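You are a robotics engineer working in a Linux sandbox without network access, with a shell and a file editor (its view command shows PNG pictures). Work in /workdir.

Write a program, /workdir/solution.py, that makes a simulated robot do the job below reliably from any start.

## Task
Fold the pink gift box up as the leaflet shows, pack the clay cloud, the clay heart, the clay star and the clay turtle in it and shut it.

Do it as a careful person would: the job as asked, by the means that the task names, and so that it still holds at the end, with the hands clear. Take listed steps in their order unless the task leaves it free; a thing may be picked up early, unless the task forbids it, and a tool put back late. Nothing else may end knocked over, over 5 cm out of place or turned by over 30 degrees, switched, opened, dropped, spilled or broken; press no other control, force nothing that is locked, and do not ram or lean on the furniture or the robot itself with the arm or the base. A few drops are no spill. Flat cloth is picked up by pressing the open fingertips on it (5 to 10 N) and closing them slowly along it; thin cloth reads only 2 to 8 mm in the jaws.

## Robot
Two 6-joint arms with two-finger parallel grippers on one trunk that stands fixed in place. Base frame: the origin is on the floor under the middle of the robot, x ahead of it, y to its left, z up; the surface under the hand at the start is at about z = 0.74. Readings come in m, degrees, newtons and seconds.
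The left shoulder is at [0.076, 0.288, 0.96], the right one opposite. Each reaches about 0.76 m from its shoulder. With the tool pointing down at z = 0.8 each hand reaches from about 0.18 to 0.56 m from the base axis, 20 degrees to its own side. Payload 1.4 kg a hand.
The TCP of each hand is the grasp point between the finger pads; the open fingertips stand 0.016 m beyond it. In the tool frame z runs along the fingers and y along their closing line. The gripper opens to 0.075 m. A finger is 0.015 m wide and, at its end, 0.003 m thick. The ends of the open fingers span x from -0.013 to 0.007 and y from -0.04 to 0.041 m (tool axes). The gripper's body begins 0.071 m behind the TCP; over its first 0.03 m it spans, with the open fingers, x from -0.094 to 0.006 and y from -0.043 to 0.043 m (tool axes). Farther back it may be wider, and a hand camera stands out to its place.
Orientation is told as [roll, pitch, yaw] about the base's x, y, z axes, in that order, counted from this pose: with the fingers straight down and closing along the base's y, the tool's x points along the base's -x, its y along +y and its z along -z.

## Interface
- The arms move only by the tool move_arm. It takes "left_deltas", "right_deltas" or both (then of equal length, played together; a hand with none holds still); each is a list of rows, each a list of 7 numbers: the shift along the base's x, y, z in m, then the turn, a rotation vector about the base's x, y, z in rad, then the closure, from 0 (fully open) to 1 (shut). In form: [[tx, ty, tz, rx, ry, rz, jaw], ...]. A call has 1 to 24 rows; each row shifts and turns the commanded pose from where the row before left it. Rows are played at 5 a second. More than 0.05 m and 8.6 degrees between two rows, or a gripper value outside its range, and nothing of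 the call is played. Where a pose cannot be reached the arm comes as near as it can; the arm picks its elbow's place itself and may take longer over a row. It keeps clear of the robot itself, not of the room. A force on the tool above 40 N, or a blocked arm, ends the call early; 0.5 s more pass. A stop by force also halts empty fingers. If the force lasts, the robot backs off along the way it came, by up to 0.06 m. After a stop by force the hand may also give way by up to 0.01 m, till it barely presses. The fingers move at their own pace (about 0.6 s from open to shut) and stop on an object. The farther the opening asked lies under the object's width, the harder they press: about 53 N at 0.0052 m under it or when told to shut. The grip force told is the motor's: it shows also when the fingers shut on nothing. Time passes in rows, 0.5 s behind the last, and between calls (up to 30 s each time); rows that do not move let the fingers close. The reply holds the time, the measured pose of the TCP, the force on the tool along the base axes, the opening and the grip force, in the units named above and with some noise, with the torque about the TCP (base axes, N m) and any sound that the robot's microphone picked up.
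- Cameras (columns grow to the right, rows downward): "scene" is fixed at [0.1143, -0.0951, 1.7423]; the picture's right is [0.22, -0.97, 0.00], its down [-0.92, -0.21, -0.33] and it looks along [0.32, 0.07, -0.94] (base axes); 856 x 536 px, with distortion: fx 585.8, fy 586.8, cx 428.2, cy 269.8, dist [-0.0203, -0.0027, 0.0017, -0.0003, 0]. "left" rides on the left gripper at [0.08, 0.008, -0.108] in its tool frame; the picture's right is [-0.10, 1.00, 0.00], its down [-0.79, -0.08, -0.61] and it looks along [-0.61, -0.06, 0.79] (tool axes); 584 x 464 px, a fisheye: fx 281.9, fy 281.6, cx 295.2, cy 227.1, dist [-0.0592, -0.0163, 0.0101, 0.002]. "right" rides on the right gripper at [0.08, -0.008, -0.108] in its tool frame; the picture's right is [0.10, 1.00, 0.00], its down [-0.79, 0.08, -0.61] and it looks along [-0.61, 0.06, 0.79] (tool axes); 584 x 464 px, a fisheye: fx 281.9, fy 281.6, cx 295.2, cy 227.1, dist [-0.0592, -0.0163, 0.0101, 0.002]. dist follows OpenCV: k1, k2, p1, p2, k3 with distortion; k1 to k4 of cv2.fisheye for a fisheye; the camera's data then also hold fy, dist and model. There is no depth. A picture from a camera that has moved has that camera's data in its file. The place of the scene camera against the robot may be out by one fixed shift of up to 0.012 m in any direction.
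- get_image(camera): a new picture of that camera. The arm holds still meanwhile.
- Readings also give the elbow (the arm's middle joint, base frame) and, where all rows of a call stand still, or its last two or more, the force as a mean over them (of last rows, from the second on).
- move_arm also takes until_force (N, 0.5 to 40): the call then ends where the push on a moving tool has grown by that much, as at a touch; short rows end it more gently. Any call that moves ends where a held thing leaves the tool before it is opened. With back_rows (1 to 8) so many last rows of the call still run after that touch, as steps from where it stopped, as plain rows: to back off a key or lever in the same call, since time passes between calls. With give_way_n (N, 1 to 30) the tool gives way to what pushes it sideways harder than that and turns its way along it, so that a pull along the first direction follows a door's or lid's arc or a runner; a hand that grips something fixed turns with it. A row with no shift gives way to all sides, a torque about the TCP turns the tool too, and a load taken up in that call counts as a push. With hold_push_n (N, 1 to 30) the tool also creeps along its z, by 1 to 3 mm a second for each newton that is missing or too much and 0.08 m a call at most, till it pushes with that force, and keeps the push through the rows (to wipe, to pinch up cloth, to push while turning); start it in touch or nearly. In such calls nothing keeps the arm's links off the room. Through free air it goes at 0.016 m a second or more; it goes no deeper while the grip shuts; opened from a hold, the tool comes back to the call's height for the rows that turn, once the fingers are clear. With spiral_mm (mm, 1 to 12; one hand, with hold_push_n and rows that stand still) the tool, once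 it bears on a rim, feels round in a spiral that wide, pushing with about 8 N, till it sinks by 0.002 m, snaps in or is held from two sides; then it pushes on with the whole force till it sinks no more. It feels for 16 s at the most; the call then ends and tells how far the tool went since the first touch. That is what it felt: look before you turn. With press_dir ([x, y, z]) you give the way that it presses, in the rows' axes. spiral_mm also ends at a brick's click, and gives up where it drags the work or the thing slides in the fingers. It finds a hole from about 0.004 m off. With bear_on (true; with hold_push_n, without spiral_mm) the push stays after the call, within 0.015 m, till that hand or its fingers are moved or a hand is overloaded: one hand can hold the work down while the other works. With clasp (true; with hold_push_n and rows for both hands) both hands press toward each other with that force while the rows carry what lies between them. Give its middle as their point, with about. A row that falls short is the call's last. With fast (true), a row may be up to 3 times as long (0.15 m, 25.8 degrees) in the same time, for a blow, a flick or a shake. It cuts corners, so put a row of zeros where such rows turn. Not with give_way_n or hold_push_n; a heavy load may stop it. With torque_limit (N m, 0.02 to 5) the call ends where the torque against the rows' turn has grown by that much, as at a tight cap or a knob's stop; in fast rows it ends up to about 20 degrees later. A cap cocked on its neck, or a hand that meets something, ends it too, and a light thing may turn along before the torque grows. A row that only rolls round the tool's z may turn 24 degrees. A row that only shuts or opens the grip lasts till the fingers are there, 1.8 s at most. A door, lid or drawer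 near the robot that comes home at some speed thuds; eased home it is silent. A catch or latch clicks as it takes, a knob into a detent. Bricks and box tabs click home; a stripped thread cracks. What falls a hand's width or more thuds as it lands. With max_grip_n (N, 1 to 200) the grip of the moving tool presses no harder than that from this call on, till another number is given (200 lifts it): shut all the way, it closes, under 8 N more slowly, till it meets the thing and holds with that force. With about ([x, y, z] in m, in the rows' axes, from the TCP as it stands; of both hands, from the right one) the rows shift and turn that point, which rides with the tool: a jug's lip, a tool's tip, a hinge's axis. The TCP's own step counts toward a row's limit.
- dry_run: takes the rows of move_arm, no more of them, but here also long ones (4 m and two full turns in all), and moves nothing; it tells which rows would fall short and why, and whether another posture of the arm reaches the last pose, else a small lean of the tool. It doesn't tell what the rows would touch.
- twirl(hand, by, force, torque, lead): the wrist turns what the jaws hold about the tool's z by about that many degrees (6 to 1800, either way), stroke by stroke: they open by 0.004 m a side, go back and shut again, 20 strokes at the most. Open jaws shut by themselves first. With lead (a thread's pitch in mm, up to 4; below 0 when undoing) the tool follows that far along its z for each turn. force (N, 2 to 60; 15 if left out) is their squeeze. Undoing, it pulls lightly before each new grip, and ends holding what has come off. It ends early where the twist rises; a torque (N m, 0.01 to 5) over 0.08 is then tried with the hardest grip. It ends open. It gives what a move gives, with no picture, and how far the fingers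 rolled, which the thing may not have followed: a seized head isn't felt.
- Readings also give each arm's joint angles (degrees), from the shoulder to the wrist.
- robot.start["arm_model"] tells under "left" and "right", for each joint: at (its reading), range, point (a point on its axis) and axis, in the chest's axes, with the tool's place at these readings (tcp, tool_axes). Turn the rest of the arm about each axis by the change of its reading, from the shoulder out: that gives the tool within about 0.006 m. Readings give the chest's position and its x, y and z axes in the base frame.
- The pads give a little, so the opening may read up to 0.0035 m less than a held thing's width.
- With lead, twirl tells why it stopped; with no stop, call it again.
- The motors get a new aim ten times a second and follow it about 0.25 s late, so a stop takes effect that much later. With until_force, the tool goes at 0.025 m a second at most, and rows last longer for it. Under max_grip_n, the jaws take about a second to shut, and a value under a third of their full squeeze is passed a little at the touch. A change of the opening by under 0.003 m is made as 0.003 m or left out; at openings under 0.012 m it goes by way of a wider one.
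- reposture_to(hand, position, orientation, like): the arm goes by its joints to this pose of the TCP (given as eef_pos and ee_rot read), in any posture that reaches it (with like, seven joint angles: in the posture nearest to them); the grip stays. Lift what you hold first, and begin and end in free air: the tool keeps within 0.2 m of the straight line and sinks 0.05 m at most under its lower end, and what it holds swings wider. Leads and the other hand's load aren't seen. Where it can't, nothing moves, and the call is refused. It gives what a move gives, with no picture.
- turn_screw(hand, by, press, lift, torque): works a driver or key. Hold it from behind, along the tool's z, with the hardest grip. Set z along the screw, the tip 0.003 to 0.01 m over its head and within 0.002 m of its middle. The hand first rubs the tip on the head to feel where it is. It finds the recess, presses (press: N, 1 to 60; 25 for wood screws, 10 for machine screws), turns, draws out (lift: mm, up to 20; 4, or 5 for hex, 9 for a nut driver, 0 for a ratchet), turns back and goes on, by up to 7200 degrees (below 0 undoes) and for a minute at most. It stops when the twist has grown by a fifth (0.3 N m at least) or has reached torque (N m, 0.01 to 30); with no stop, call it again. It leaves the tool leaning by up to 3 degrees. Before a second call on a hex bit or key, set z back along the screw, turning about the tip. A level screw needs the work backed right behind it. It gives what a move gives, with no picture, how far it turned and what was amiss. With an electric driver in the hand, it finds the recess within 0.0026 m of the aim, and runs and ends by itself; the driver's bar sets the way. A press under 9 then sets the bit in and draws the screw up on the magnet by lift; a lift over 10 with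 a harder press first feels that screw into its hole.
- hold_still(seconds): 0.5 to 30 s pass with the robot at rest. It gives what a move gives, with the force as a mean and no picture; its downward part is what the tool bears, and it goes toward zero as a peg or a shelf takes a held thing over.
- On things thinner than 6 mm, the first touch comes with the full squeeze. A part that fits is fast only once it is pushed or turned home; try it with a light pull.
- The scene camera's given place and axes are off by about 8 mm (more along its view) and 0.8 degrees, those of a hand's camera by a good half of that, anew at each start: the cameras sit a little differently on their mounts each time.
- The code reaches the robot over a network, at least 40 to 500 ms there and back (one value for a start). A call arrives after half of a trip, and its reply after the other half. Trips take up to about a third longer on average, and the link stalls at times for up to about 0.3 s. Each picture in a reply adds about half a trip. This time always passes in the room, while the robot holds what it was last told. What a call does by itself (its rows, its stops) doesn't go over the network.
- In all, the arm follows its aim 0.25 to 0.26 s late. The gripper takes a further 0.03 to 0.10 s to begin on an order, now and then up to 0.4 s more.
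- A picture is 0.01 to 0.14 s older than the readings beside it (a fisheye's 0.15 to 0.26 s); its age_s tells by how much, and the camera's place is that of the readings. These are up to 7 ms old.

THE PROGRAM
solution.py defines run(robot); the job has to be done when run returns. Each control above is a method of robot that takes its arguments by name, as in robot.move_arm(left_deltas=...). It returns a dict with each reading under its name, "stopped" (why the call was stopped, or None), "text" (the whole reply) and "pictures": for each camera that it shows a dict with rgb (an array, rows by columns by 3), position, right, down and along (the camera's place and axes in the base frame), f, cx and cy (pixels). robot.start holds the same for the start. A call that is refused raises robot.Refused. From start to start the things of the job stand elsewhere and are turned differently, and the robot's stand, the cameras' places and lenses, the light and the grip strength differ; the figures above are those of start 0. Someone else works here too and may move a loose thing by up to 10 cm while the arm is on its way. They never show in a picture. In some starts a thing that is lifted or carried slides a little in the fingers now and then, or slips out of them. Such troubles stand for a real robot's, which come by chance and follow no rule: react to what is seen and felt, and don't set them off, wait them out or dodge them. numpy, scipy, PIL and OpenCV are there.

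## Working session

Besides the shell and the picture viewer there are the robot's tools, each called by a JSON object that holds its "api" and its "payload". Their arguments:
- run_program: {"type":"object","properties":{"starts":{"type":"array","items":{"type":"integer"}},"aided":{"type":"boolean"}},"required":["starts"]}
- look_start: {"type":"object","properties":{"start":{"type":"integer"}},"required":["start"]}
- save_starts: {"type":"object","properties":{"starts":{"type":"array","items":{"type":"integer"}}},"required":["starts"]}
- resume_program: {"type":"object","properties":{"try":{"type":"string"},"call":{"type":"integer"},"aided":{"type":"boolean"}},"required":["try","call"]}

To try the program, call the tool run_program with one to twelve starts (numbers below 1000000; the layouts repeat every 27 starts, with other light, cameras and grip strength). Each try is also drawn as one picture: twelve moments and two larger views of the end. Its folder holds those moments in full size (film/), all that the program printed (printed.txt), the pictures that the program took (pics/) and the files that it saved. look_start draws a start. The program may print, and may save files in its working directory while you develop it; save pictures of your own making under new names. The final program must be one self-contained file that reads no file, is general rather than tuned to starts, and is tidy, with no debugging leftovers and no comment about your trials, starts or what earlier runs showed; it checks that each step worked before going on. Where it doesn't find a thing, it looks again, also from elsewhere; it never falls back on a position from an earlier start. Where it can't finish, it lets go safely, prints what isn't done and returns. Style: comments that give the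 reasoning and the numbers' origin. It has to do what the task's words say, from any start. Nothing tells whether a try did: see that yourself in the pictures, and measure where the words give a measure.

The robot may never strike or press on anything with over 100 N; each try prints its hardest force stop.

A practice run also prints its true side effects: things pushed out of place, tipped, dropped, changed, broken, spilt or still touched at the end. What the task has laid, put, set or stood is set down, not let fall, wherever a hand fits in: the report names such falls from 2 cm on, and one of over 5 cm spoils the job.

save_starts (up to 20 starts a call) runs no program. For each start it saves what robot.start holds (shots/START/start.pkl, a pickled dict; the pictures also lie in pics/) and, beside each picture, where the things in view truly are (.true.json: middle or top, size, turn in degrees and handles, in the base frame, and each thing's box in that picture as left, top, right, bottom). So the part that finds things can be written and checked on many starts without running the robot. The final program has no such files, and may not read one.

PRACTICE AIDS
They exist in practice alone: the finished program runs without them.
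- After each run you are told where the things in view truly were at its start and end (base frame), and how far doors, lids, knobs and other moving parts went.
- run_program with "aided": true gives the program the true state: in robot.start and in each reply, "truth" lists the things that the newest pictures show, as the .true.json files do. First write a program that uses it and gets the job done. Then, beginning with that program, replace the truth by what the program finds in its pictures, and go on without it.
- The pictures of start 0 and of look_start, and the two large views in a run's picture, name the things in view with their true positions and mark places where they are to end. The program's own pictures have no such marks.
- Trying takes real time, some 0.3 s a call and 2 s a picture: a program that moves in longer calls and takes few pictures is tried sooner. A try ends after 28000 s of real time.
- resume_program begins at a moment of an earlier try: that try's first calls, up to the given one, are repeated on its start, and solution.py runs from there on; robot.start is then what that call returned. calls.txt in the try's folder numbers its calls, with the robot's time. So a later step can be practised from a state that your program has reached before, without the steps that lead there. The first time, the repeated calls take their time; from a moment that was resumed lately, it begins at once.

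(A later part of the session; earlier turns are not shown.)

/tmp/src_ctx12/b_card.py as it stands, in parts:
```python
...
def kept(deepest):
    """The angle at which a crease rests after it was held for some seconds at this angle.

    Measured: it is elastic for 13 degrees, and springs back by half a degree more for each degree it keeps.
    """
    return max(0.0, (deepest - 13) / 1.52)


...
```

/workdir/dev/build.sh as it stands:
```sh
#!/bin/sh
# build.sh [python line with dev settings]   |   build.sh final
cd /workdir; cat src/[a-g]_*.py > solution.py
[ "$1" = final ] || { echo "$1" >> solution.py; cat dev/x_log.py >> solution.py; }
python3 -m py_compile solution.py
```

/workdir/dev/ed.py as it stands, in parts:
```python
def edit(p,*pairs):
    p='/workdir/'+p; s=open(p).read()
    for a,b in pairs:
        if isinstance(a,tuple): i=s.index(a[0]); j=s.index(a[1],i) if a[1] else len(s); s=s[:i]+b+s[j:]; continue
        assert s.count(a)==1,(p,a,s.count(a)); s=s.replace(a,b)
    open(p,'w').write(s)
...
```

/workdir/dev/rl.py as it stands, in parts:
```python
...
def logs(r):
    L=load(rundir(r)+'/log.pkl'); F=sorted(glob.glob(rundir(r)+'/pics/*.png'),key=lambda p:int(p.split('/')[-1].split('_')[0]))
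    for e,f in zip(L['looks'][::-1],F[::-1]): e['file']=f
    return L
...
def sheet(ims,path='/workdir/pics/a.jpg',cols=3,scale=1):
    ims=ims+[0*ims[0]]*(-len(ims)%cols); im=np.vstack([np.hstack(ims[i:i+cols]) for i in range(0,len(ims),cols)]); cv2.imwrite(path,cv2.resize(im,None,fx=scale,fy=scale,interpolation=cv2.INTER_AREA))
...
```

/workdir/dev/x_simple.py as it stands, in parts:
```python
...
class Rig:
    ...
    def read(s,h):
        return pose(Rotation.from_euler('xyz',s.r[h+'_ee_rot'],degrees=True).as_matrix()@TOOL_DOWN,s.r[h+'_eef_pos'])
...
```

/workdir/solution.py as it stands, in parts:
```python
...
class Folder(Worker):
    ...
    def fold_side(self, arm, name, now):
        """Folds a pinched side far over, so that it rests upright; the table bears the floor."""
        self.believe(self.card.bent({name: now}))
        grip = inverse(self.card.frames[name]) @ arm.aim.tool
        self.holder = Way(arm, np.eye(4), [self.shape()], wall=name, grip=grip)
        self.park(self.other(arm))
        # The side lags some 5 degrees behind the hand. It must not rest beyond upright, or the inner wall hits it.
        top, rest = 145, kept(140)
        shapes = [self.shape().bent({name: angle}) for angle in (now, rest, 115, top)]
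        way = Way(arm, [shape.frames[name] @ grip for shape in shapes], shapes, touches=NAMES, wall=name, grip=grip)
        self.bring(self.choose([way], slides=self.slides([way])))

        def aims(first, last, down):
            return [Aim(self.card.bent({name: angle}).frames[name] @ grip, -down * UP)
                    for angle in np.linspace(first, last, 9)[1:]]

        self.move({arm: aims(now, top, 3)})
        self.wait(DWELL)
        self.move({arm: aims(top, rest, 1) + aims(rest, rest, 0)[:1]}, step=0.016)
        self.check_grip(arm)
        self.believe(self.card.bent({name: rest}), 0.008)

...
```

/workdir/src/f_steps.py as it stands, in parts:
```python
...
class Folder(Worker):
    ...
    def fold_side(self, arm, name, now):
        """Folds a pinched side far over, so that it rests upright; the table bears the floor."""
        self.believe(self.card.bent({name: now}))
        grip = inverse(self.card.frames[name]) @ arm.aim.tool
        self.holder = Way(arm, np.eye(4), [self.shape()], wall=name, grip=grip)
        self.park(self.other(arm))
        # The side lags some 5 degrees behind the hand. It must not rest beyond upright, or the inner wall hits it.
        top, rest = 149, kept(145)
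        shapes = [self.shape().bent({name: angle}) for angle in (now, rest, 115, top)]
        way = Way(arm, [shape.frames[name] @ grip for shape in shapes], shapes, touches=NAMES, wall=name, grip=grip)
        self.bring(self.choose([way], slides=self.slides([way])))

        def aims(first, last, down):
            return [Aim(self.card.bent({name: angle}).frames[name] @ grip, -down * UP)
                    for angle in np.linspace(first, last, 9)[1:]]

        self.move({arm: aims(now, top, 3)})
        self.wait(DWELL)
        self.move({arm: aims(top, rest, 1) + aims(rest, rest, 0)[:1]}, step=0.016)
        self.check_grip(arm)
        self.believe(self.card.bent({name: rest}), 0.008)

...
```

```bash
cd /workdir; cat src/d_sight.py
```

```text
# ---------------------------------------------------------------------------
# Seeing. One Kalman filter holds the card's place and creases together with
# the errors of the arms' readings and of the cameras' places. It is fed with
# the edges of the pink card, which each picture is searched for near where
# the filter expects them.
# ---------------------------------------------------------------------------
PLACE, CREASES = slice(0, 3), slice(3, 17)
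TILT = slice(59, 62)  # a hand that holds the light card may lift and tip it a little
# For each hand: lasting errors of the joints, errors of this posture only, and the camera's mount.
ERRORS = {"left": slice(17, 35), "right": slice(35, 53), "scene": slice(53, 59)}
POSTURE = np.radians([0.12, 0.15, 0.15, 0.35, 0.35, 0.35])
HAND_SPREAD = [*np.radians([1.8, 1.2, 1.2, 3.3, 3, 3]), *POSTURE, *[0.0013] * 3, *[0.006] * 3]
SPREAD = np.array([0.015, 0.015, 0.07, *[0.004] * 14, *HAND_SPREAD * 2, *[0.008] * 3, *[0.014] * 3, *[1e-4] * 3])
FIGURE_HEIGHT = 0.018


def lineage(name):
    return [name] + lineage(PANELS[name].parent) if name else []


CARRIED_BY = np.array([[fold in lineage(name) for fold in FOLDS] for name in NAMES])


def sample(image, pixels, outside):
    return cv2.remap(image.astype("float32"), pixels.astype("float32"), None, cv2.INTER_LINEAR, borderValue=outside)


def twists(axes, pivots):
    """For turns about these axes: the turn, and the speed of the point at the origin."""
    return np.hstack([axes, np.cross(pivots, axes)])


class Picture(View):
    """A picture sorted into pink, unknown (the robot is in the way) and the rest."""

    def __init__(self, picture, arm, blockers):
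        super().__init__(picture)
        self.arm, self.joints = arm, arm and arm.joints
        self.errors = ERRORS[arm.name if arm else "scene"]
        rgb = cv2.GaussianBlur(self.rgb.astype("float32"), (0, 0), 0.8)
        self.magenta = rgb @ np.float32([1, -2, 1])
        red, green, blue = np.moveaxis(np.log(rgb + 4), -1, 0)
        # A colour cast trades red for blue, so their sum tells the card (0.39) from the table (0) in any light.
        vivid = np.ptp(rgb, axis=-1) > 14
        self.colours = {"heart": vivid & (red - green > 0.95), "star": vivid & (green - blue > 0.65) & (red > green),
                        "turtle": vivid & (green - red > 0.2) & (green - blue > 0.2),
                        "cloud": vivid & (blue - red > 0.1) & (green - blue < 0.1)}
        self.pink = vivid & (red + blue - 2 * green > 0.22) & (red - green > 0.18) & ~self.colours["heart"]
        bright = rgb.max(-1)
        coloured = self.pink | np.any(list(self.colours.values()), 0)
        self.dark = (bright < 0.36 * np.percentile(bright, 88)) & ~coloured
        arms = np.zeros(bright.shape, "uint8")
        for *place, radius in moved(blockers, inverse(self.frame)):
            if place[2] > 0.03:
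                size = (radius + 0.012) * self.focal[0] / (norm(place) if self.fisheye else place[2])
                cv2.circle(arms, tuple(map(int, self.project(np.array(place)))), int(size), 1, -1)
        self.unknown = self.dark | (arms > 0) & ~coloured

    def fingertips(self, expected):
        """The pixels of the two open fingertips: the top of the black that rises from below."""
        found = []
        for centre in expected:
            steps = np.arange(-30, 30, 0.25)
            patch = sample(self.rgb[..., 0], centre + np.stack(np.meshgrid(steps, steps), -1), 0)
            parts = ndimage.label(patch < np.percentile(patch, [2, 70]).mean())[0]
            rows, columns = np.nonzero(parts == np.bincount(parts[-1], parts[-1] > 0).argmax())
            found.append(centre + [steps[columns[rows < rows.min() + 8]].mean(), steps[rows.min()]])
        return np.array(found)


class Edges:
    """Where a picture should show pink card end: against the room, or at a cut edge, which shows grey."""

    def __init__(self, card, camera, picture):
        eye, frames = camera[:3, 3], card.onto[EDGE_PANEL]
        face = CARD * (apply(card.into, eye)[EDGE_PANEL, 2] > CARD / 2)
        local = EDGE_POINT + np.where(EDGE_CUT, face, CARD / 2)[:, None] * UP
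        points = np.einsum("nij,nj->ni", frames[:, :3, :3], local) + frames[:, :3, 3]
        normals = np.einsum("nij,nj->ni", frames[:, :3, :3], EDGE_NORMAL)
        rays, far = unit(points - eye), norm(points - eye)
        tangents = np.cross(frames[:, :3, 2], normals)
        across = unit(np.cross(tangents, rays))
        across *= np.sign(dot(across, normals))[:, None]
        points = points + across * (CARD / 2 * ~EDGE_CUT)[:, None]  # a crease is round

        def pixels(points):
            return picture.project(apply(inverse(camera), points))

        centres = pixels(points)
        outward = unit(pixels(points + 1e-4 * tangents) - centres + 1e-9)[:, ::-1] * [1, -1]
        scale = dot(pixels(points + 1e-4 * across) - centres, outward) / 1e-4  # pixels for each m
        outward, scale = outward * np.sign(scale)[:, None], np.abs(scale) + 1e-6
        aside = across * (0.003 + 2.5 / scale.clip(100))[:, None]
        inside, outside = card.ranges(eye, points - aside), card.ranges(eye, points + aside)
        grey = CARD * np.maximum(0, -dot(normals, rays)) * EDGE_CUT * scale
        shown = ((card.ranges(eye, points) > 1 - 0.004 / far) & (inside < np.inf) & ((outside == np.inf) | (grey > 1.6))
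                 & ((points - eye) @ camera[:3, 2] > 0.25 * far)
                 & (centres > 2).all(1) & (centres < np.array(picture.pink.shape[::-1]) - 3).all(1))
        self.picture, self.panels, self.free = picture, EDGE_PANEL[shown], outside[shown] == np.inf
        self.centres, self.outward, self.scale, self.grey = centres[shown], outward[shown], scale[shown], grey[shown]
        self.levers = np.hstack([np.cross(points, across), across])[shown] * self.scale[:, None]

    def along(self, image, steps, outside=0):
        return sample(image, self.centres[:, None] + steps[..., None] * self.outward[:, None], outside)

    def find(self, widths):
        """For each point, how many pixels farther out the likeliest end of pink lies; nan if there is none."""
        picture, most = self.picture, int(2.5 * widths.max()) + 2
        steps = np.arange(-most, most + 1.0)
        drop = self.along(picture.magenta, steps - 1) - self.along(picture.magenta, steps + 1)
        share = drop / np.maximum(self.along(picture.magenta, steps - 2.5), 15)
        beyond = steps + self.grey[:, None] + 4
        fits = ((drop >= np.maximum(np.roll(drop, 1, 1), np.roll(drop, -1, 1))) & (share > 0.2)
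                & (self.along(picture.pink, steps - 2.5) > 0.6) & (self.along(picture.unknown, beyond, 1) < 0.4)
                & ((self.along(picture.pink, beyond) < 0.4) | ~self.free[:, None]))
        scores = fits * np.minimum(share, 0.45) * np.exp(-0.5 * (steps / widths[:, None]) ** 2)
        rows, best = np.arange(len(scores)), scores[:, 1:-1].argmax(1) + 1
        before, peak, after = (drop[rows, best + k] for k in (-1, 0, 1))
        fine = np.clip(0.5 * (before - after) / (before - 2 * peak + after - 1e-6), -0.5, 0.5)
        return np.where(scores[rows, best] > 0.01, steps[best] + fine, np.nan)

    def verdict(self):
        """How many points the picture bears out, and how many it belies."""
        slack = 2.5 + 0.0015 * self.scale
        steps = np.column_stack([-slack, slack + self.grey + 1])
        pink = self.along(self.picture.pink, steps) > 0.5
        known = self.along(self.picture.unknown, steps, 1) < 0.5
        met = np.abs(self.find(np.full(len(slack), 2.5))) < slack
        wrong = known[:, 0] & ~pink[:, 0] | self.free & pink[:, 1]
        lineless = ~self.free & pink.all(1) & (self.grey > 2.5)
        return met.sum(), (wrong & ~met).sum() + 0.5 * (lineless & ~met).sum()


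class Figure:
    """A clay figure as seen: its middle, the ground that it covers around that, and how unsure its place is."""
    radius = 0.024

    def __init__(self, place, ground, spread):
        self.place, self.ground, self.spread = place, ground, spread

    def awkwardness(self, yaw):
        """For jaws that close across this yaw: it is best to take it where it is narrow and its flanks are parallel."""
        along, across = (self.ground @ about(UP, yaw))[:, :2].T
        widths = [np.ptp(across[np.abs(along - middle) < 0.004]) if (np.abs(along - middle) < 0.004).any() else 0
                  for middle in (-0.005, 0.005)]
        return (max(widths) + abs(widths[0] - widths[1])) / 0.1


Fit = collections.namedtuple("Fit", "score right wrong state covariance")


class Sight(Rig):
    def __init__(self, robot):
        super().__init__(robot)
        self.state, self.covariance = np.zeros(len(SPREAD)), np.diag(SPREAD ** 2)
        self.card = None
        self.figures = {}
        self.taken = set()  # names of the figures that are in a hand or packed, and not looked for
        self.leaflet = None
        self.wall = 0.45  # the table's left end may stand at a wall; the left arm's foot needs this much room
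        self.holder = None  # how a hand holds the card by a wall, if one does

    @staticmethod
    def card_of(state, flat=False):
        height, *tilt = state[TILT] * (not flat)
        frame = pose(turn([*tilt, 0]) @ about(UP, np.degrees(state[2])), [*state[:2], TABLE + height])
        return Card(frame, dict(zip(FOLDS, np.degrees(state[CREASES]))))

    def camera(self, picture, state=None):
        """The camera's true pose, and how it moves with each of its errors."""
        errors = (self.state if state is None else state)[picture.errors]
        if picture.arm:
            chain = picture.arm.chain
            tool, points, axes = chain.forward(picture.joints + errors[:6] + errors[6:12])
            moves = [twists(axes, np.array([chain.foot, *points, points[3]]))] * 2
            # The fingertips are seen, so the camera's mount can only be turned about them.
            pivot, mount = tool @ shift(TIP), shift(-TIP) @ picture.arm.mount
        else:
            pivot, mount, moves = picture.frame, np.eye(4), []
        axes = pivot[:3, :3].T
        moves += [np.hstack([0 * axes, axes]), twists(axes, pivot[:3, 3])]
        return pivot @ pose(turn(errors[-3:]), errors[-6:-3]) @ mount, np.vstack(moves)

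    def fit(self, picture, mean, covariance):
        """Iterated Kalman update; the search for edges narrows from round to round."""
        state, prior = mean.copy(), np.linalg.inv(covariance)
        for number in range(10):
            card, (camera, moves) = self.card_of(state), self.camera(picture, state)
            edges = Edges(card, camera, picture)
            if len(edges.panels) < 5:
                return Fit(0, 0, 0, mean, covariance)
            hinges = np.array([card.axes(name) for name in FOLDS])
            slopes = np.zeros((len(edges.panels), len(state)))
            shifts, turns = edges.levers[:, 3:], edges.levers @ twists(np.eye(3), card.frame[:3, 3]).T
            slopes[:, PLACE] = np.column_stack([shifts[:, :2], turns[:, 2]])
            slopes[:, TILT] = np.column_stack([shifts[:, 2], turns[:, :2]])
            slopes[:, CREASES] = edges.levers @ twists(-hinges[:, :3, 1], hinges[:, :3, 3]).T * CARRIED_BY[edges.panels]
            slopes[:, picture.errors] = -edges.levers @ moves.T
            widths = np.clip(np.sqrt(dot(slopes @ covariance, slopes)).clip(max=22) * 1.3 * 0.68 ** number, 1.6, None)
            misses = edges.find(widths)
            found, misses, step = np.isfinite(misses), np.nan_to_num(misses), 0 * state
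            # Neighbouring points share their errors, so each counts as three times as unsure as it is.
            noise = 9 * (0.6 ** 2 + (0.0006 * edges.scale) ** 2) + widths ** 2
            for _ in range(4):
                weights = found / noise / (1 + ((misses - slopes @ step) / widths) ** 2) ** 2
                information = prior + slopes.T * weights @ slopes
                step = np.linalg.solve(information, slopes.T @ (weights * misses) + prior @ (mean - state))
            state = state + step
        right, wrong = Edges(self.card_of(state), self.camera(picture, state)[0], picture).verdict()
        return Fit(right - 2 * wrong, right, wrong, state, np.linalg.inv(information))

    def reset(self, index, value, spread, state=None, covariance=None):
        """The filter's state with some of its parts known anew."""
        state = (self.state if state is None else state).copy()
        covariance = (self.covariance if covariance is None else covariance).copy()
        index = np.arange(len(state))[index]
        covariance[index], covariance[:, index] = 0, 0
        state[index], covariance[index, index] = value, np.square(spread)
        return state, covariance

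    def seeds(self, pictures, around, far, turned):
        """The few places within this distance and turn that put most of the card on pink."""
        shape = Card(np.eye(4), self.card.angles if self.card else None)
        points = np.vstack([apply(shape.frames[name], 0.8 * panel.rim[::2] + 0.2 * panel.rim.mean(0))
                            for name, panel in PANELS.items()])
        steps = np.linspace(-far, far, 25)
        places = around + np.array(list(itertools.product(steps, steps, np.arange(-turned, turned + 1, 6))))
        scores = np.zeros(len(places))
        for picture in pictures:
            worth = cv2.GaussianBlur(np.where(picture.pink, 1.0, -1.5 * ~picture.unknown), (0, 0), 4)
            frames = inverse(self.camera(picture)[0]) @ place_at(*places.T)
            for part in np.array_split(np.arange(len(places)), 1 + len(places) // 3000):
                scores[part] += sample(worth, picture.project(apply(frames[part], points)), 0).sum(1)
        found = []
        for _ in range(3):
            found.append(places[scores.argmax()])
            scores[norm((places - found[-1]) / [0.03, 0.03, 15]) < 1] = -np.inf
        return [place * [1, 1, np.pi / 180] for place in found]

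    @staticmethod
    def good(fit):
        return fit.wrong <= 0.16 * fit.right + 2

    def study(self, picture, far=0.12, turned=30):
        """Fits the card to a picture; tells whether it is there as believed, or within this distance and turn."""
        if picture.arm:
            self.state, self.covariance = self.reset(picture.errors.start + np.arange(6, 12), 0, POSTURE)
        self.state, self.covariance = self.reset(TILT, 0, [0.005, 0.05, 0.05] if self.holder else 1e-4)
        best = self.fit_creases(picture, self.state, self.covariance)
        if not self.good(best):
            fits = [self.fit_creases(picture, *self.reset(PLACE, seed, [0.012, 0.012, 0.07]))
                    for seed in self.seeds([picture], flat_place(self.card.frame), far, turned)]
            best = max([fit for fit in fits if fit.right > 45] + [best], key=lambda fit: fit.score)
        if self.good(best):
            self.state, self.covariance = best.state, best.covariance
            self.card = self.card_of(self.state, flat=True)
        for arm in self.arms:
            arm.offsets = self.state[ERRORS[arm.name]][:12].reshape(2, 6).sum(0)
        return self.good(best)

    def fit_creases(self, picture, *prior):
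        """Like fit, but a crease that is all but unknown is tried at several angles."""
        best = self.fit(picture, *prior)
        for index in np.flatnonzero(np.diag(prior[1])[CREASES] > np.radians(20) ** 2) + CREASES.start:
            fits = [self.fit(picture, *self.reset([index], angle, 0.2, *prior))
                    for angle in np.radians(np.arange(0, 101, 20))]
            scores = [fit.score for fit in fits]
            if np.ptp(scores) > 12 and max(scores) > best.score:
                best = fits[np.argmax(scores)]
                prior = self.reset([index], best.state[index], 0.15, *prior)
        return best

    def believe(self, card, spread=0.003, loose=(), doubt=7):
        """After a deed: the card should now be like this, give or take this far, and some degrees in changed creases."""
        self.state[PLACE] = flat_place(card.frame) * [1, 1, np.pi / 180]
        self.covariance[PLACE, PLACE] += np.diag([1, 1, 60]) * spread ** 2
        for index, name in enumerate(FOLDS, CREASES.start):
            if name in loose or abs(card.angles[name] - self.card.angles[name]) > 0.5:
                self.state, self.covariance = self.reset([index], np.radians(card.angles[name]), np.radians(doubt))
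            elif card.angles[name] > 5:
                self.covariance[index, index] += np.radians(0.7) ** 2
        self.card = self.card_of(self.state, flat=True)

    def picture(self, arm, picture=None):
        name = arm.name if arm else "scene"
        if picture is None:
            if arm:
                self.wait(0.5)  # a hand's picture is a quarter of a second old
            picture = self.robot.get_image(camera=name)["pictures"][name]
        return Picture(picture, arm, np.vstack([other.balls() for other in self.arms if other is not arm]))

    def look(self, arm, strict=True, **search):
        """Looks with a hand's camera, or with the scene's; gives the names of the figures seen."""
        picture = self.picture(arm)
        self.believe(self.card, 0.001)
        found, seen = self.study(picture, **search), self.spot_figures(picture)
        if strict and not found:
            raise Trouble("the card does not look as it should")
        return seen

    def mount_camera(self, arm, pictures):
        """Shifts the camera's mount till the open fingertips are where the pictures show them."""
        tips = TIP + np.array([[0.006, side * (arm.opening / 2 + 0.0025), 0] for side in (1, -1)])
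        expected = pictures[0].project(apply(inverse(arm.mount), tips))
        pixels = np.median([picture.fingertips(expected) for picture in pictures], 0)
        rays = pictures[0].rays(pixels) @ arm.mount[:3, :3].T
        across = np.eye(3) - rays[:, :, None] * rays[:, None]
        place = np.linalg.solve(across.sum(0), np.einsum("kij,kj->i", across, tips))
        if norm(place - arm.mount[:3, 3]) < 0.025:
            arm.mount = pose(arm.mount[:3, :3], place)

    def fit_all(self, pictures, state):
        """Learns anew from these pictures; gives their score, how many of them fit, and the filter's state."""
        covariance, fits = np.diag(SPREAD ** 2), []
        for picture in pictures:
            if picture.arm:
                state, covariance = self.reset(picture.errors.start + np.arange(6, 12), 0, POSTURE, state, covariance)
            fit = self.fit(picture, state, covariance)
            if self.good(fit):
                state, covariance = fit.state, fit.covariance
                fits.append(fit)
        return sum(fit.score for fit in fits), len(fits), state, covariance

    def find_blank(self, pictures):
        """Searches the table for the flat blank, and learns the arms' errors from its known cut."""
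        outcomes, seeds = [], []
        for x, y, heading in self.seeds(pictures[:3], np.array([0.4, 0, 0]), 0.24, 177):
            # Turned end for end about a point 0.07 m toward the lid, the blank covers nearly the same ground.
            seeds += [(x, y, heading), (x + 0.14 * np.cos(heading), y + 0.14 * np.sin(heading), heading + np.pi)]
        for seed in seeds:
            outcomes.append(self.fit_all(pictures, self.reset(PLACE, seed, 0, 0 * SPREAD)[0]))
            if outcomes[-1][1] == len(pictures):
                break
        score, count, state, covariance = max(outcomes, key=lambda outcome: outcome[0])
        if count < 0.7 * len(pictures) or score < 300:
            raise Trouble("the flat blank is not to be seen")
        state[2] = (state[2] + np.pi) % (2 * np.pi) - np.pi
        self.state, self.covariance, self.card = state, covariance, self.card_of(state)
        for arm in self.arms:
            arm.offsets = state[ERRORS[arm.name]][:6].copy()

    def spot_figures(self, picture):
        """Notes the figures that this picture shows better than they were known, or elsewhere; gives their names."""
        camera, seen = self.camera(picture)[0], []

        def on_table(pixels):
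            rays = picture.rays(pixels) @ camera[:3, :3].T
            far = (TABLE + FIGURE_HEIGHT / 2 + 0.001 - camera[2, 3]) / np.minimum(rays[:, 2], -1e-3)
            return camera[:3, 3] + far[:, None] * rays, far, rays

        for name, mask in picture.colours.items():
            parts = ndimage.label(ndimage.binary_closing(mask, iterations=2))[0]
            sizes = np.bincount(parts.ravel())
            for part in np.argsort(-sizes[1:])[:4] + 1 if name not in self.taken else ():
                blob = parts == part
                pixels = np.argwhere(blob)[:, ::-1]
                (place,), (far,), (ray,) = on_table([pixels.mean(0)])
                # From above a figure covers some 10 square cm, from the side 5.
                area = len(pixels) * (far / picture.focal[0]) ** 2
                if len(pixels) < 14 or not 2e-4 < area < 25e-4 or not (0.1 < place[0] < 0.9 and abs(place[1]) < 0.7):
                    continue
                ring = ndimage.binary_dilation(blob, iterations=4) & ~ndimage.binary_dilation(blob)
                hidden = picture.dark[ring].mean() > 0.08 or area < 4.5e-4 or blob[[0, -1]].any() or blob[:, [0, -1]].any()
                spread = 0.001 + 0.012 * far / ray[2] ** 2 + 0.012 * hidden
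                known = self.figures.get(name)
                if not known or spread < 1.3 * known.spread or norm(place - known.place) > 2 * (spread + known.spread):
                    self.figures[name] = Figure(place, on_table(pixels)[0] - place, spread)
                seen.append(name)
                break
        return seen

    def find_leaflet(self, pictures):
        """Triangulates its print, and gives those points. It stands like a tent, 0.4 m wide; it counts as a block."""
        sift, features, points = cv2.SIFT_create(contrastThreshold=0.02), [], [np.zeros((0, 3))]
        for picture in pictures:
            mask = ~ndimage.binary_dilation(ndimage.binary_opening(picture.unknown, iterations=3), iterations=5)
            spots, marks = sift.detectAndCompute(cv2.cvtColor(picture.rgb, cv2.COLOR_RGB2GRAY), mask.astype("uint8"))
            if len(spots) > 10:
                camera = self.camera(picture)[0]
                features.append((camera[:3, 3], picture.rays([spot.pt for spot in spots]) @ camera[:3, :3].T, marks))
        for (a, rays, marks), (b, others, more) in itertools.combinations(features, 2):
            # Only rays that lie in one plane with both cameras can meet.
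            unlike = cdist(marks, more) + 1e4 * (np.abs(unit(np.cross(b - a, rays)) @ others.T) > 0.02)
            first, second = np.sort(unlike, 1)[:, :2].T
            matched = (first < 0.7 * second) & (first < 230)
            rays, others = rays[matched], others[unlike.argmin(1)[matched]]
            normals = np.cross(rays, others)
            far = dot(np.cross(b - a, others), normals) / (dot(normals, normals) + 1e-12)
            points.append((a + far[:, None] * rays)[(far > 0.1) & (norm(normals) > 0.15)])
        points = np.vstack(points)
        points = points[((points > [0.36, -0.8, TABLE + 0.02]) & (points < [1.15, 0.8, TABLE + 0.3])).all(1)]
        chance, best = np.random.default_rng(0), np.zeros((0, 3))
        for _ in range(400 * (len(points) > 20)):
            a, b, c = points[chance.choice(len(points), 3, replace=False)]
            normal = unit(np.cross(b - a, c - a) + 1e-12)
            near = points[(np.abs((points - a) @ normal) < 0.012) & (norm(points - a) < 0.45)]
            if abs(normal[2]) < 0.6 and len(near) > len(best):
                best = near
        best = best[(cdist(best, best) < 0.05).sum(1) > 3]
        if len(best) < 20:
            return best[:0]
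        normal = np.linalg.svd(best - best.mean(0), full_matrices=False)[2][2]
        normal *= -np.sign(normal[2])  # the board leans back
        axes = np.array([unit(normal[:2]), unit(normal[1::-1] * [-1, 1])])
        foot = (best.mean(0) @ normal - TABLE * normal[2]) / norm(normal[:2])
        along = best[:, :2] @ axes[1]
        offsets = along - along[:, None]
        fitting = (offsets >= 0) & (offsets < 0.43)
        printed = fitting[fitting.sum(1).argmax()]
        low, high = along[printed].min(), along[printed].max()
        rim = max(0.015, 0.4 - (high - low))
        self.leaflet = axes, np.array([[foot - 0.005, low - rim], [foot + 0.17, high + rim]])
        return best[printed]

    def from_room(self, points):
        """How far these points are from the wall and from the leaflet, which is 0.29 m high."""
        if self.leaflet is None:
            beside = 0.52 - points[..., 0]  # till it is found, keep to the near half of the table
        else:
            axes, (low, high) = self.leaflet
            local = points[..., :2] @ axes.T
            beside = norm(np.maximum(np.maximum(low - local, local - high), 0))
        return np.minimum(np.maximum(beside, points[..., 2] - TABLE - 0.29), self.wall - points[..., 1])
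```

```bash
cd /workdir; cat > /tmp/e1.py <<'EOF'
exec(open('/workdir/dev/ed.py').read())
edit(F,("top, rest = 149, kept(145)","top, rest = 145, kept(140)"))
EOF
python /tmp/e1.py; dev/build.sh "GUARD=True; PEEK=True; STEERPEEK=True; RESUME=[('048_start5',358)]; STOP=lambda s,r,name: len(TROUBLES)>=1"; cat dev/ed.py; cat dev/rl.py; cat dev/q2.py dev/q3.py
```

```text
def edit(p,*pairs):
    p='/workdir/'+p; s=open(p).read()
    for a,b in pairs:
        if isinstance(a,tuple): i=s.index(a[0]); j=s.index(a[1],i) if a[1] else len(s); s=s[:i]+b+s[j:]; continue
        assert s.count(a)==1,(p,a,s.count(a)); s=s.replace(a,b)
    open(p,'w').write(s)
A,B,C,D,E,F,G=['src/%s.py'%n for n in ('a_base','b_card','c_arm','d_sight','e_work','f_steps','g_job')]
# helpers for real-run logs
import pickle,sys,time,types,glob
for f in sorted(glob.glob('/workdir/src/[a-g]_*.py')): exec(compile(open(f).read(),f,'exec'))
np.set_printoptions(suppress=True,linewidth=200,precision=2)
class Loader(pickle.Unpickler):
    def persistent_load(s,n): return globals()[n]
def load(p): return Loader(open(p,'rb')).load()
def rundir(r): return r if r.startswith('/') else '/workdir/runs/'+r
def logs(r):
    L=load(rundir(r)+'/log.pkl'); F=sorted(glob.glob(rundir(r)+'/pics/*.png'),key=lambda p:int(p.split('/')[-1].split('_')[0]))
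    for e,f in zip(L['looks'][::-1],F[::-1]): e['file']=f
    return L
def start(r): return pickle.load(open('/workdir/shots/%d/start.pkl'%(int(r.split('start' if 'start' in r else 'tw')[1])%27),'rb'))
def job(r,n=None):
    ns=sorted(int(p.split('job')[-1][:-4]) for p in glob.glob(rundir(r)+'/job*.pkl')); n=max(k for k in ns if n is None or k<=n)
    return load(rundir(r)+'/job%d.pkl'%n)
def pic(S,r,e):
    for a in S.arms: a.joints,a.goal,a.offsets,mount,a.opening,a.wanted_opening=e['arms'][a.name]
    p=dict(e['pic'])
    if 'rgb' not in p: p['rgb']=cv2.imread(e['file'])[...,::-1].copy()
    P=Picture(p,{'left':S.left,'right':S.right}.get(e['cam']),np.vstack([a.balls() for a in S.arms if a.name!=e['cam']])); P.entry=e; return P
def draw(S,p,state=None,tag=''):
    state=S.state if state is None else state
    im=p.rgb[...,::-1].copy(); e=Edges(S.card_of(state),S.camera(p,state)[0],p)
    if len(e.panels):
        m=e.find(np.full(len(e.panels),2.5))
        for c,f,x in zip(e.centres,e.free,m): cv2.circle(im,tuple((c*16).astype(int)),18,((0,200,0) if f else (255,128,0)) if abs(x)<2.5 else (0,0,255),-1,cv2.LINE_AA,4)
    im=cv2.resize(im,(584,464)); cv2.putText(im,'%d %s'%(p.entry['n'],tag),(4,18),0,.6,(0,255,255),2); return im
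def sheet(ims,path='/workdir/pics/a.jpg',cols=3,scale=1):
    ims=ims+[0*ims[0]]*(-len(ims)%cols); im=np.vstack([np.hstack(ims[i:i+cols]) for i in range(0,len(ims),cols)]); cv2.imwrite(path,cv2.resize(im,None,fx=scale,fy=scale,interpolation=cv2.INTER_AREA))
def show(r,ns,scale=.8,cols=3):
    L=logs(r); ims=[]
    for e in L['looks']:
        if e['n'] in ns:
            S=job(r,max(e['n'],60)) if not r.startswith('/') else Job(types.SimpleNamespace(start=start(r))); p=pic(S,r,e)
            for a in S.arms: a.mount=e['arms'][a.name][3]
            ims.append(draw(S,p,e.get('post',S.state)))
    sheet(ims,scale=scale,cols=cols)
def moves(r,a,b,hand):
    for m in logs(r)['moves']:
        if a<=m['n']<=b:
            R=m['r']; T,F,pt,op,off=m['aim'][hand]; q=np.radians(R[hand+'_joint angles'] if hand+'_joint angles' in R else R[hand+'_joints'])[Chain.REAL]
            ch=Chain(start(r)['arm_model'][hand],np.array(start(r)['chest position'])); tool=pose(Rotation.from_euler('xyz',R[hand+'_ee_rot'],degrees=True).as_matrix()@TOOL_DOWN,R[hand+'_eef_pos']); tool=ch.forward(ch.solve(tool)[0]+off)[0]
            print(m['n'],'/'.join(m['by'][-2:]),'tip',((apply(tool,TIP)-[0,0,TABLE])*1e3).round(),'off',((apply(tool,TIP)-apply(T,TIP))*1e3).round(),'z',tool[:3,2],'q',np.degrees(q).round(),'F',F.round(),R[hand+'_contact_force'],'op %.1f'%(R[hand+'_opening']*1e3),'g',R[hand+'_gripper_force'])
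def fingers(r,a,b,hand,truth=True):
    """both fingertips in the box's true axes (mm)"""
    L=logs(r); ch=Chain(start(r)['arm_model'][hand],np.array(start(r)['chest position']))
    for m in L['moves']:
        if a<=m['n']<=b:
            R=m['r']; T,F,pt,op,off=m['aim'][hand]; tool=pose(Rotation.from_euler('xyz',R[hand+'_ee_rot'],degrees=True).as_matrix()@TOOL_DOWN,R[hand+'_eef_pos']); tool=ch.forward(ch.solve(tool)[0]+off)[0]
            e=[e for e in L['looks'] if e['n']<=m['n'] and 'place' in e['truth']][-1]; B=inverse(place_at(*e['truth']['place']) if truth else m['card'][0]); o=R[hand+'_opening']
            f=lambda t,o: sorted([tuple((apply(B@t,TIP+[0,s*o/2,0])*1e3).round().astype(int).tolist()) for s in (1,-1)])
            print(m['n'],m['by'][-1],*f(tool,o),'aim',*f(T,op),'F',(B[:3,:3]@F).round(1),(-B[:3,:3]@R[hand+'_contact_force']).round(1),'op %.1f'%(o*1e3),'g',R[hand+'_gripper_force'])
exec(open('/workdir/dev/rl.py').read())
r=sys.argv[1]; a,b=int(sys.argv[2]),int(sys.argv[3])
for hand in sys.argv[4:]:
    print(hand); moves(r,a,b,hand)
exec(open('/workdir/dev/rl.py').read())
fingers(sys.argv[1],int(sys.argv[2]),int(sys.argv[3]),sys.argv[4])
```

{"api": "resume_program", "payload": {"try": "048_start5", "call": 358, "aided": true}}

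```text
start 5: the program ran to its end; ended at 814 s after 95 calls; force stops 0; side effects: none; picture: runs/050_start5/film.png
truly, at the start (base frame, m): pink gift box middle [0.371, 0.045, 0.741], turned -103.0 degrees; clay cloud middle [0.484, 0.327, 0.749], turned 79.0 degrees; pink gift box inside top [0.373, 0.045, 0.743], turned -103.0 degrees; clay heart middle [0.391, 0.229, 0.749], turned -161.0 degrees; clay star middle [0.471, -0.209, 0.749], turned 44.0 degrees; clay turtle middle [0.549, -0.179, 0.749], turned 47.0 degrees; pink gift box right side middle [0.347, -0.054, 0.741], turned to -0.0 degrees (shut 90.0, open 0.0); pink gift box left side middle [0.394, 0.144, 0.741], turned to -0.0 degrees (shut 90.0, open 0.0); pink gift box left front ear middle [0.29, 0.169, 0.741], turned to -0.0 degrees (shut 90.0, open 0.0); pink gift box right front ear middle [0.243, -0.029, 0.741], turned to -0.0 degrees (shut 90.0, open 0.0); pink gift box right back ear middle [0.451, -0.079, 0.741], turned to 0.0 degrees (shut 90.0, open 0.0); pink gift box front wall middle [0.267, 0.07, 0.741], turned to -0.0 degrees (shut 90.0, open 0.0); pink gift box wall top middle [0.238, 0.076, 0.741], turned to -0.0 degrees (shut 90.0, open 0.0); pink gift box left back ear middle [0.498, 0.12, 0.741], turned to 0.0 degrees (shut 90.0, open 0.0); pink gift box inner wall middle [0.211, 0.083, 0.741], turned to 0.0 degrees (shut 90.0, open 0.0); pink gift box back wall middle [0.475, 0.02, 0.741], turned to -0.0 degrees (shut 90.0, open 0.0)
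truly, at the end (base frame, m): pink gift box middle [0.412, 0.047, 0.741], turned -145.0 degrees; clay cloud middle [0.484, 0.327, 0.749], turned 79.0 degrees; pink gift box inside top [0.413, 0.045, 0.743], turned -145.0 degrees; clay heart middle [0.26, 0.414, 0.749], turned -84.0 degrees; clay star middle [0.417, 0.413, 0.749], turned -78.0 degrees; clay turtle middle [0.342, 0.403, 0.749], turned 30.0 degrees; pink gift box wall top middle [0.347, 0.139, 0.786], turned to 28.6 degrees (shut 90.0, open 0.0); pink gift box inner wall middle [0.36, 0.121, 0.8], turned to 71.3 degrees (shut 90.0, open 0.0); pink gift box front wall middle [0.356, 0.126, 0.762], turned to 53.1 degrees (shut 90.0, open 0.0); pink gift box left front ear middle [0.406, 0.142, 0.77], turned to 83.5 degrees (shut 90.0, open 0.0); pink gift box right front ear middle [0.324, 0.084, 0.77], turned to 83.1 degrees (shut 90.0, open 0.0); pink gift box right lid wing middle [0.46, -0.18, 0.751], turned to 1.2 degrees (shut 90.0, open 0.0); pink gift box right back ear middle [0.42, -0.054, 0.77], turned to 72.1 degrees (shut 90.0, open 0.0); pink gift box left side middle [0.476, 0.092, 0.767], turned to 84.7 degrees (shut 90.0, open 0.0); pink gift box right side middle [0.348, 0.001, 0.767], turned to 84.2 degrees (shut 90.0, open 0.0); pink gift box lid middle [0.533, -0.124, 0.751], turned to -0.7 degrees (shut 90.0, open 0.0)
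truly, parts that move: pink gift box right side turns from 90 (shut) to 0 (open) degrees: -0 at the start, -0 to 87.7 on the way, 84.2 at the end; pink gift box left side turns from 90 (shut) to 0 (open) degrees: -0 at the start, -0 to 87.7 on the way, 84.7 at the end; pink gift box left front ear turns from 90 (shut) to 0 (open) degrees: -0 at the start, -0 to 105 on the way, 83.5 at the end; pink gift box right front ear turns from 90 (shut) to 0 (open) degrees: -0 at the start, -0 to 106.7 on the way, 83.1 at the end; pink gift box right back ear turns from 90 (shut) to 0 (open) degrees: 0 at the start, 0 to 89.4 on the way, 72.1 at the end; pink gift box front wall turns from 90 (shut) to 0 (open) degrees: -0 at the start, -0 to 92.7 on the way, 53.1 at the end; pink gift box wall top turns from 90 (shut) to 0 (open) degrees: -0 at the start, -0 to 55.6 on the way, 28.6 at the end; pink gift box left back ear turns from 90 (shut) to 0 (open) degrees: 0 at the start, 0 to 90 on the way, 89.5 at the end
Trouble in rolling the front over: left hand out of reach, approached as far as the arm can
DEV STOP before folding 1 ears
```

```bash
cd /workdir; cat runs/050_start5/log.txt | cut -c1-220; python dev/q3.py 050_start5 358 460 left | cut -c1-200
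```

```text
resumed ('048_start5', 358)
  state [  0.428  -0.016 -43.857] front=40 ls=82 lfe=82 lbe=90 rs=83 rfe=82 rbe=90
STEP 358 t=0 rolling the front over
   refused by dry run
   plan  left [  0.45  -0.02 -53.86] score 0.02 (None, 0.0) 26.2s
   peek 363 leave [ 4 -1 -1] tilt 0 back=4 front=39 lbe=90 lfe=82 ls=81 rbe=89 rfe=83 rs=83
   look 369 r ok 158/10 x4 [ 6 -1  0] 
   look 373 l ok 122/4 [ 4 -1  0] 
   peek 375 steer [ 4 -1  0] tilt 0 back=4 front=45 lbe=90 lfe=82 ls=81 rbe=89 rfe=83 rs=82
   peek 378 steer [ 4 -1  0] tilt 0 back=4 front=55 lbe=90 lfe=82 ls=81 rbe=89 rfe=83 rs=82
   peek 381 steer [ 4 -1  0] tilt 0 back=4 front=64 lbe=90 lfe=84 ls=80 rbe=89 rfe=84 rs=82 rim=3
   peek 384 steer [ 4 -1  0] tilt 0 back=4 front=74 inner=3 lbe=90 lfe=86 ls=80 rbe=89 rfe=86 rs=81 rim=4
   peek 388 steer [4 0 0] tilt 0 back=4 front=88 inner=4 lbe=90 lfe=89 ls=80 rbe=89 rfe=89 rs=81 rim=4
   peek 390 steer [4 0 0] tilt 0 back=4 front=92 inner=10 lbe=90 lfe=98 ls=80 rbe=89 rfe=99 rs=81 rim=12
   peek 394 steer [4 0 0] tilt 0 back=4 front=93 inner=13 lbe=90 lfe=105 ls=80 rbe=89 rfe=107 rs=81 rim=21
   peek 398 steer [4 0 0] tilt 0 back=4 front=92 inner=13 lbe=90 lfe=103 ls=80 rbe=89 rfe=105 rs=81 rim=30
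   peek 402 steer [4 0 0] tilt 0 back=4 front=92 inner=12 lbe=90 lfe=98 ls=80 rbe=89 rfe=98 rs=81 rim=42
   peek 406 steer [4 0 0] tilt 0 back=4 front=91 inner=14 lbe=90 lfe=98 ls=80 rbe=89 rfe=98 rs=81 rim=46
   peek 410 steer [4 0 0] tilt 0 back=4 front=92 inner=22 lbe=90 lfe=99 ls=81 rbe=89 rfe=99 rs=81 rim=48
   peek 412 steer [4 0 0] tilt 0 back=4 front=92 inner=44 lbe=90 lfe=98 ls=81 rbe=89 rfe=98 rs=81 rim=44
   peek 416 steer [4 0 0] tilt 0 back=4 front=91 inner=47 lbe=90 lfe=99 ls=82 rbe=89 rfe=99 rs=82 rim=46
   !! 417 {'stopped': 'stopped in row 3 (left hand): the held thing left the tool; the commanded pose is now the measured one'}
   peek 420 steer [3 2 0] tilt 0 back=4 front=91 inner=68 lbe=90 lfe=94 ls=83 rbe=89 rfe=94 rs=83 rim=43
   !! 421 {'stopped': 'stopped in row 3 (left hand): the held thing left the tool; the commanded pose is now the measured one'}
   peek 424 steer [3 3 0] tilt 0 back=4 front=91 inner=92 lbe=90 lfe=93 ls=85 rbe=89 rfe=93 rs=85 rim=41
   !! 425 {'stopped': 'stopped in row 2 (left hand): the held thing left the tool; the commanded pose is now the measured one'}
   !! 426 {'stopped': 'stopped in row 2 (left hand): the held thing left the tool; the commanded pose is now the measured one'}
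   !! 427 {'stopped': 'stopped in row 2 (left hand): the held thing left the tool; the commanded pose is now the measured one'}
   peek 428 steer [2 3 0] tilt 0 back=4 front=89 inner=109 lbe=90 lfe=90 ls=86 rbe=89 rfe=90 rs=86 rim=44
   !! 429 {'stopped': 'stopped in row 3 (left hand): the held thing left the tool; the commanded pose is now the measured one'}
   peek 432 steer [11 -8  0] tilt 0 back=4 front=90 inner=121 lbe=90 lfe=90 ls=88 rbe=89 rfe=90 rs=88 rim=48
   !! 433 {'stopped': 'stopped in row 2 (left hand): the held thing left the tool; the commanded pose is now the measured one', 'left hand out of reach, approached as far as the arm can': 'row 1 (row 1: the arm would mee
   !! 434 {'left hand out of reach, approached as far as the arm can': 'row 1 (row 1: the arm would meet the other arm; short by 0.003 m and 2.0 degrees)'}
Trouble in rolling the front over: left hand out of reach, approached as far as the arm can
   at 434 [('front', 1741), ('steer', 2207), ('steer', 617), ('move', 561), ('play', 588)]
   rebase 438 left [-8.  7. -8.] [-4.4 -3.3 -0.1]
   look 445 s BAD 69/26 x76 [ 37 -62   1] rim=29-29 inner=71-71 front=53-6 rbe=72+18
   GUARD
   refit 68/25
   look 448 l ok 175/3 [ 2 -1  0] 
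   look 452 r ok 235/1 [3 0 0] 
  state [  0.415   0.047 -54.683] front=53 rim=28 inner=71 ls=85 lfe=84 lbe=91 rs=84 rfe=83 rbe=72
STEP 453 t=814 folding 1 ears
DEV STOP before folding 1 earsTraceback (most recent call last):
  File "/workdir/dev/q3.py", line 2, in <module>
    fingers(sys.argv[1],int(sys.argv[2]),int(sys.argv[3]),sys.argv[4])
    ~~~~~~~^^^^^^^^^^^^^^^^^^^^^^^^^^^^^^^^^^^^^^^^^^^^^^^^^^^^^^^^^^^
  File "<string>", line 51, in fingers
IndexError: list index out of range
```

```bash
cd /workdir; sed -i "s/e=\[e for e in L\['looks'\] if e\['n'\]<=m\['n'\] and 'place' in e\['truth'\]\]\[-1\]/e=([e for e in L['looks'] if 'place' in e['truth']][:1]+[e for e in L['looks'] if e['n']<=m['n'] and 'place' in e['truth']])[-1]/" dev/rl.py; python dev/q3.py 050_start5 372 435 left | cut -c1-200
```

```text
372 wait (-204, 21, 30) (-186, 21, 42) aim (-206, 24, 30) (-187, 24, 42) F [0. 0. 0.] [-0.1 -0.3 -1.5] op 22.1 g 0.1
374 steer (-165, 22, 29) (-147, 22, 41) aim (-167, 21, 30) (-148, 22, 42) F [0. 0. 0.] [ 3.8  1.8 -0.6] op 22.1 g 0.1
376 steer (-163, 21, 41) (-133, 21, 56) aim (-163, 21, 45) (-132, 22, 60) F [0. 0. 0.] [ 1.5 -0.6  2.2] op 33.8 g 0.0
377 steer (-162, 21, 43) (-132, 22, 59) aim (-163, 21, 45) (-132, 22, 60) F [-1.3  0.1  1.9] [ 0.5 -0.5  3.6] op 33.8 g 0.0
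379 steer (-155, 21, 60) (-118, 21, 74) aim (-153, 22, 58) (-116, 22, 73) F [-1.3  0.1  1.9] [ 5.1  2.5 -0.6] op 39.7 g 0.1
380 steer (-154, 21, 60) (-117, 22, 74) aim (-153, 22, 58) (-116, 22, 73) F [-0.5  0.1  1. ] [ 3.1  1.4 -1.9] op 39.7 g 0.0
382 steer (-139, 21, 70) (-101, 21, 82) aim (-136, 22, 71) (-98, 22, 84) F [-0.5  0.1  1. ] [4.2 1.5 0.4] op 39.7 g 0.0
383 steer (-137, 21, 71) (-99, 22, 83) aim (-136, 22, 71) (-98, 22, 84) F [-0.2  0.1  1.1] [2.9 0.4 1.2] op 39.7 g 0.0
385 steer (-121, 21, 74) (-83, 22, 86) aim (-117, 22, 77) (-79, 22, 89) F [-0.2  0.1  1.1] [5.7 1.8 0.9] op 39.7 g 0.0
386 steer (-118, 21, 76) (-80, 22, 87) aim (-117, 22, 77) (-79, 22, 89) F [-0.1  0.   1.6] [2.8 1.8 0.4] op 39.7 g 0.0
387 steer (-116, 22, 77) (-78, 22, 89) aim (-117, 22, 77) (-79, 22, 89) F [-0.2  0.1  2. ] [ 0.8 -0.7  0.6] op 39.7 g 0.1
389 steer (-110, 22, 70) (-64, 23, 88) aim (-109, 22, 68) (-63, 23, 87) F [-0.2  0.1  2. ] [ 0.6 -0.9 -2.1] op 49.4 g 0.1
391 steer (-109, 23, 58) (-56, 24, 87) aim (-110, 22, 53) (-57, 23, 81) F [-0.2  0.1  2. ] [ 0.1 -2.6 -1.1] op 60.2 g 0.1
392 steer (-109, 22, 57) (-56, 23, 86) aim (-110, 22, 53) (-57, 23, 81) F [ 0.9 -0.   0.3] [ 2.1  0.5 -3.8] op 60.2 g 0.1
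393 steer (-108, 22, 56) (-55, 23, 85) aim (-110, 22, 53) (-57, 23, 81) F [ 1.7 -0.  -0.9] [ 1.8 -1.8 -2. ] op 60.2 g 0.1
395 steer (-101, 24, 47) (-51, 24, 81) aim (-108, 22, 41) (-57, 23, 74) F [ 1.9 -0.  -1.6] [ 0.9  0.2 -4.2] op 60.3 g 0.0
396 steer (-101, 24, 46) (-51, 24, 80) aim (-108, 22, 41) (-57, 23, 74) F [ 1.7 -0.  -2.4] [ 1.6  0.2 -4.6] op 60.5 g 0.8
397 steer (-101, 25, 46) (-51, 25, 80) aim (-108, 22, 41) (-57, 23, 74) F [ 1.   0.  -2.7] [-0.2  0.3 -4. ] op 60.5 g 0.9
399 steer (-96, 25, 38) (-48, 25, 76) aim (-107, 22, 30) (-59, 23, 65) F [ 0.6 -0.1 -3. ] [-0.1  0.2 -5.3] op 60.5 g 1.2
400 steer (-101, 25, 34) (-53, 25, 71) aim (-107, 22, 30) (-59, 23, 65) F [-0.4 -0.  -3.6] [-1.7  0.4 -5.3] op 60.5 g 1.7
401 steer (-103, 25, 32) (-55, 25, 69) aim (-107, 22, 30) (-59, 23, 65) F [-1.  -0.1 -3.9] [ 1.   1.  -5.8] op 60.6 g 1.6
403 steer (-102, 25, 29) (-54, 25, 67) aim (-110, 22, 21) (-62, 23, 57) F [-1.3 -0.3 -4.1] [-0.3  0.4 -6.9] op 60.6 g 2.2
404 steer (-103, 24, 28) (-55, 24, 65) aim (-110, 22, 21) (-62, 23, 57) F [-1.3 -0.3 -5.4] [-0.8 -1.  -8.1] op 60.8 g 2.4
405 steer (-104, 23, 27) (-56, 23, 64) aim (-110, 22, 21) (-62, 23, 57) F [-1.3 -0.3 -6.4] [-0.5 -1.1 -6.7] op 60.8 g 2.6
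407 steer (-87, 22, 38) (-55, 22, 62) aim (-89, 23, 33) (-57, 23, 57) F [-1.4 -0.2 -7.3] [ 2.6  0.5 -9.8] op 40.3 g 2.7
408 steer (-86, 22, 37) (-54, 23, 62) aim (-89, 23, 33) (-57, 23, 57) F [-0.2 -0.1 -8. ] [  4.5  -0.3 -10.5] op 40.2 g 2.2
409 steer (-86, 22, 37) (-54, 23, 61) aim (-89, 23, 33) (-57, 23, 57) F [ 0.4 -0.  -8. ] [ 4.4  0.6 -9. ] op 40.2 g 1.5
411 steer (-86, 22, 33) (-53, 23, 56) aim (-83, 23, 32) (-51, 23, 55) F [ 0.5  0.1 -8. ] [  6.5  -0.  -10.9] op 40.2 g 1.3
413 steer (-85, 22, 35) (-53, 22, 54) aim (-83, 23, 28) (-51, 23, 47) F [ 0.5  0.1 -8. ] [  6.9   1.3 -13.6] op 37.3 g 1.6
414 steer (-84, 22, 35) (-52, 23, 54) aim (-83, 23, 28) (-51, 23, 47) F [ 2.2 -0.  -7.7] [  7.5  -0.6 -11.8] op 37.1 g 0.1
415 steer (-79, 22, 35) (-48, 23, 55) aim (-83, 23, 28) (-51, 23, 47) F [ 3.2 -0.1 -7.3] [ 6.5  0.8 -9. ] op 37.1 g 0.4
417 steer (-77, 21, 39) (-47, 22, 54) aim (-82, 23, 27) (-52, 23, 41) F [ 3.3 -0.  -7.3] [-0.2 -1.2 -1.2] op 32.5 g 2.2
418 steer (-76, 23, 35) (-46, 23, 49) aim (-82, 23, 27) (-52, 23, 41) F [ 3.4  0.1 -7.3] [  2.2  -0.9 -11.7] op 32.3 g 1.1
419 steer (-76, 23, 34) (-47, 23, 48) aim (-82, 23, 27) (-52, 23, 41) F [ 3.1  0.2 -7.4] [  3.5   0.3 -10.6] op 32.3 g 0.5
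421 steer (-77, 22, 35) (-51, 22, 44) aim (-83, 23, 26) (-57, 23, 34) F [ 2.8  0.3 -7.5] [ 0.5 -1.1 -0.2] op 26.9 g 5.0
422 steer (-77, 23, 33) (-52, 23, 41) aim (-83, 23, 26) (-57, 23, 34) F [ 2.7  0.3 -7.5] [  2.3   0.1 -10.9] op 26.6 g 2.6
423 steer (-77, 23, 31) (-52, 23, 40) aim (-83, 23, 26) (-57, 23, 34) F [ 2.4  0.4 -7.6] [ 3.8  1.5 -9.6] op 26.6 g 3.0
425 steer (-79, 23, 31) (-53, 24, 39) aim (-84, 24, 25) (-63, 24, 30) F [ 2.1  0.5 -7.7] [-1.1  0.  -0.8] op 27.4 g 1.0
426 steer (-77, 25, 28) (-57, 25, 34) aim (-84, 24, 25) (-63, 24, 30) F [ 1.8  0.5 -7.8] [0.1 0.1 0.1] op 21.4 g 3.2
427 steer (-78, 25, 26) (-57, 25, 32) aim (-84, 24, 25) (-63, 24, 30) F [ 1.4  0.5 -7.9] [ 1.  -0.5 -0.5] op 21.4 g 3.0
429 steer (-82, 24, 21) (-66, 24, 23) aim (-84, 23, 25) (-69, 23, 27) F [ 0.8  0.6 -7.8] [-0.1 -0.2 -0.6] op 15.8 g 2.2
430 steer (-89, 26, 16) (-74, 26, 18) aim (-84, 23, 25) (-69, 23, 27) F [-0.   0.5 -6.1] [ 0.4  1.6 -4.7] op 15.7 g 1.2
431 steer (-92, 23, 17) (-77, 23, 19) aim (-84, 23, 25) (-69, 23, 27) F [-0.3  0.1 -3.8] [ 3.4  0.9 -0.9] op 15.7 g 2.4
433 steer (-79, 23, 17) (-66, 23, 19) aim (-70, 24, 26) (-60, 24, 26) F [-0.1 -0.  -2.1] [-0.2 -0.1  0.9] op 13.4 g 4.6
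434 steer (-81, 22, 17) (-71, 22, 18) aim (-70, 24, 26) (-60, 24, 26) F [ 0.  -0.1 -0.4] [1.6 1.  0.2] op 10.2 g 16.1
435 withdraw (-83, 23, 17) (-71, 23, 19) aim (-81, 22, 17) (-71, 22, 18) F [0. 0. 0.] [-5.2 -2.2 -3.2] op 11.4 g 22.7
```

```bash
cd /workdir; python - <<'EOF'
exec(open('/workdir/dev/rl.py').read())
L=logs('050_start5'); ims=[]
for e in L['looks']:
    if e['n'] in (384,390,394,402,406,412,420,428,432):
        im=cv2.imread(e['file']); cv2.putText(im,str(e['n']),(4,18),0,.6,(0,255,255),2); ims.append(im)
sheet(ims,scale=.8)
EOF
```

```text
(no output)
```

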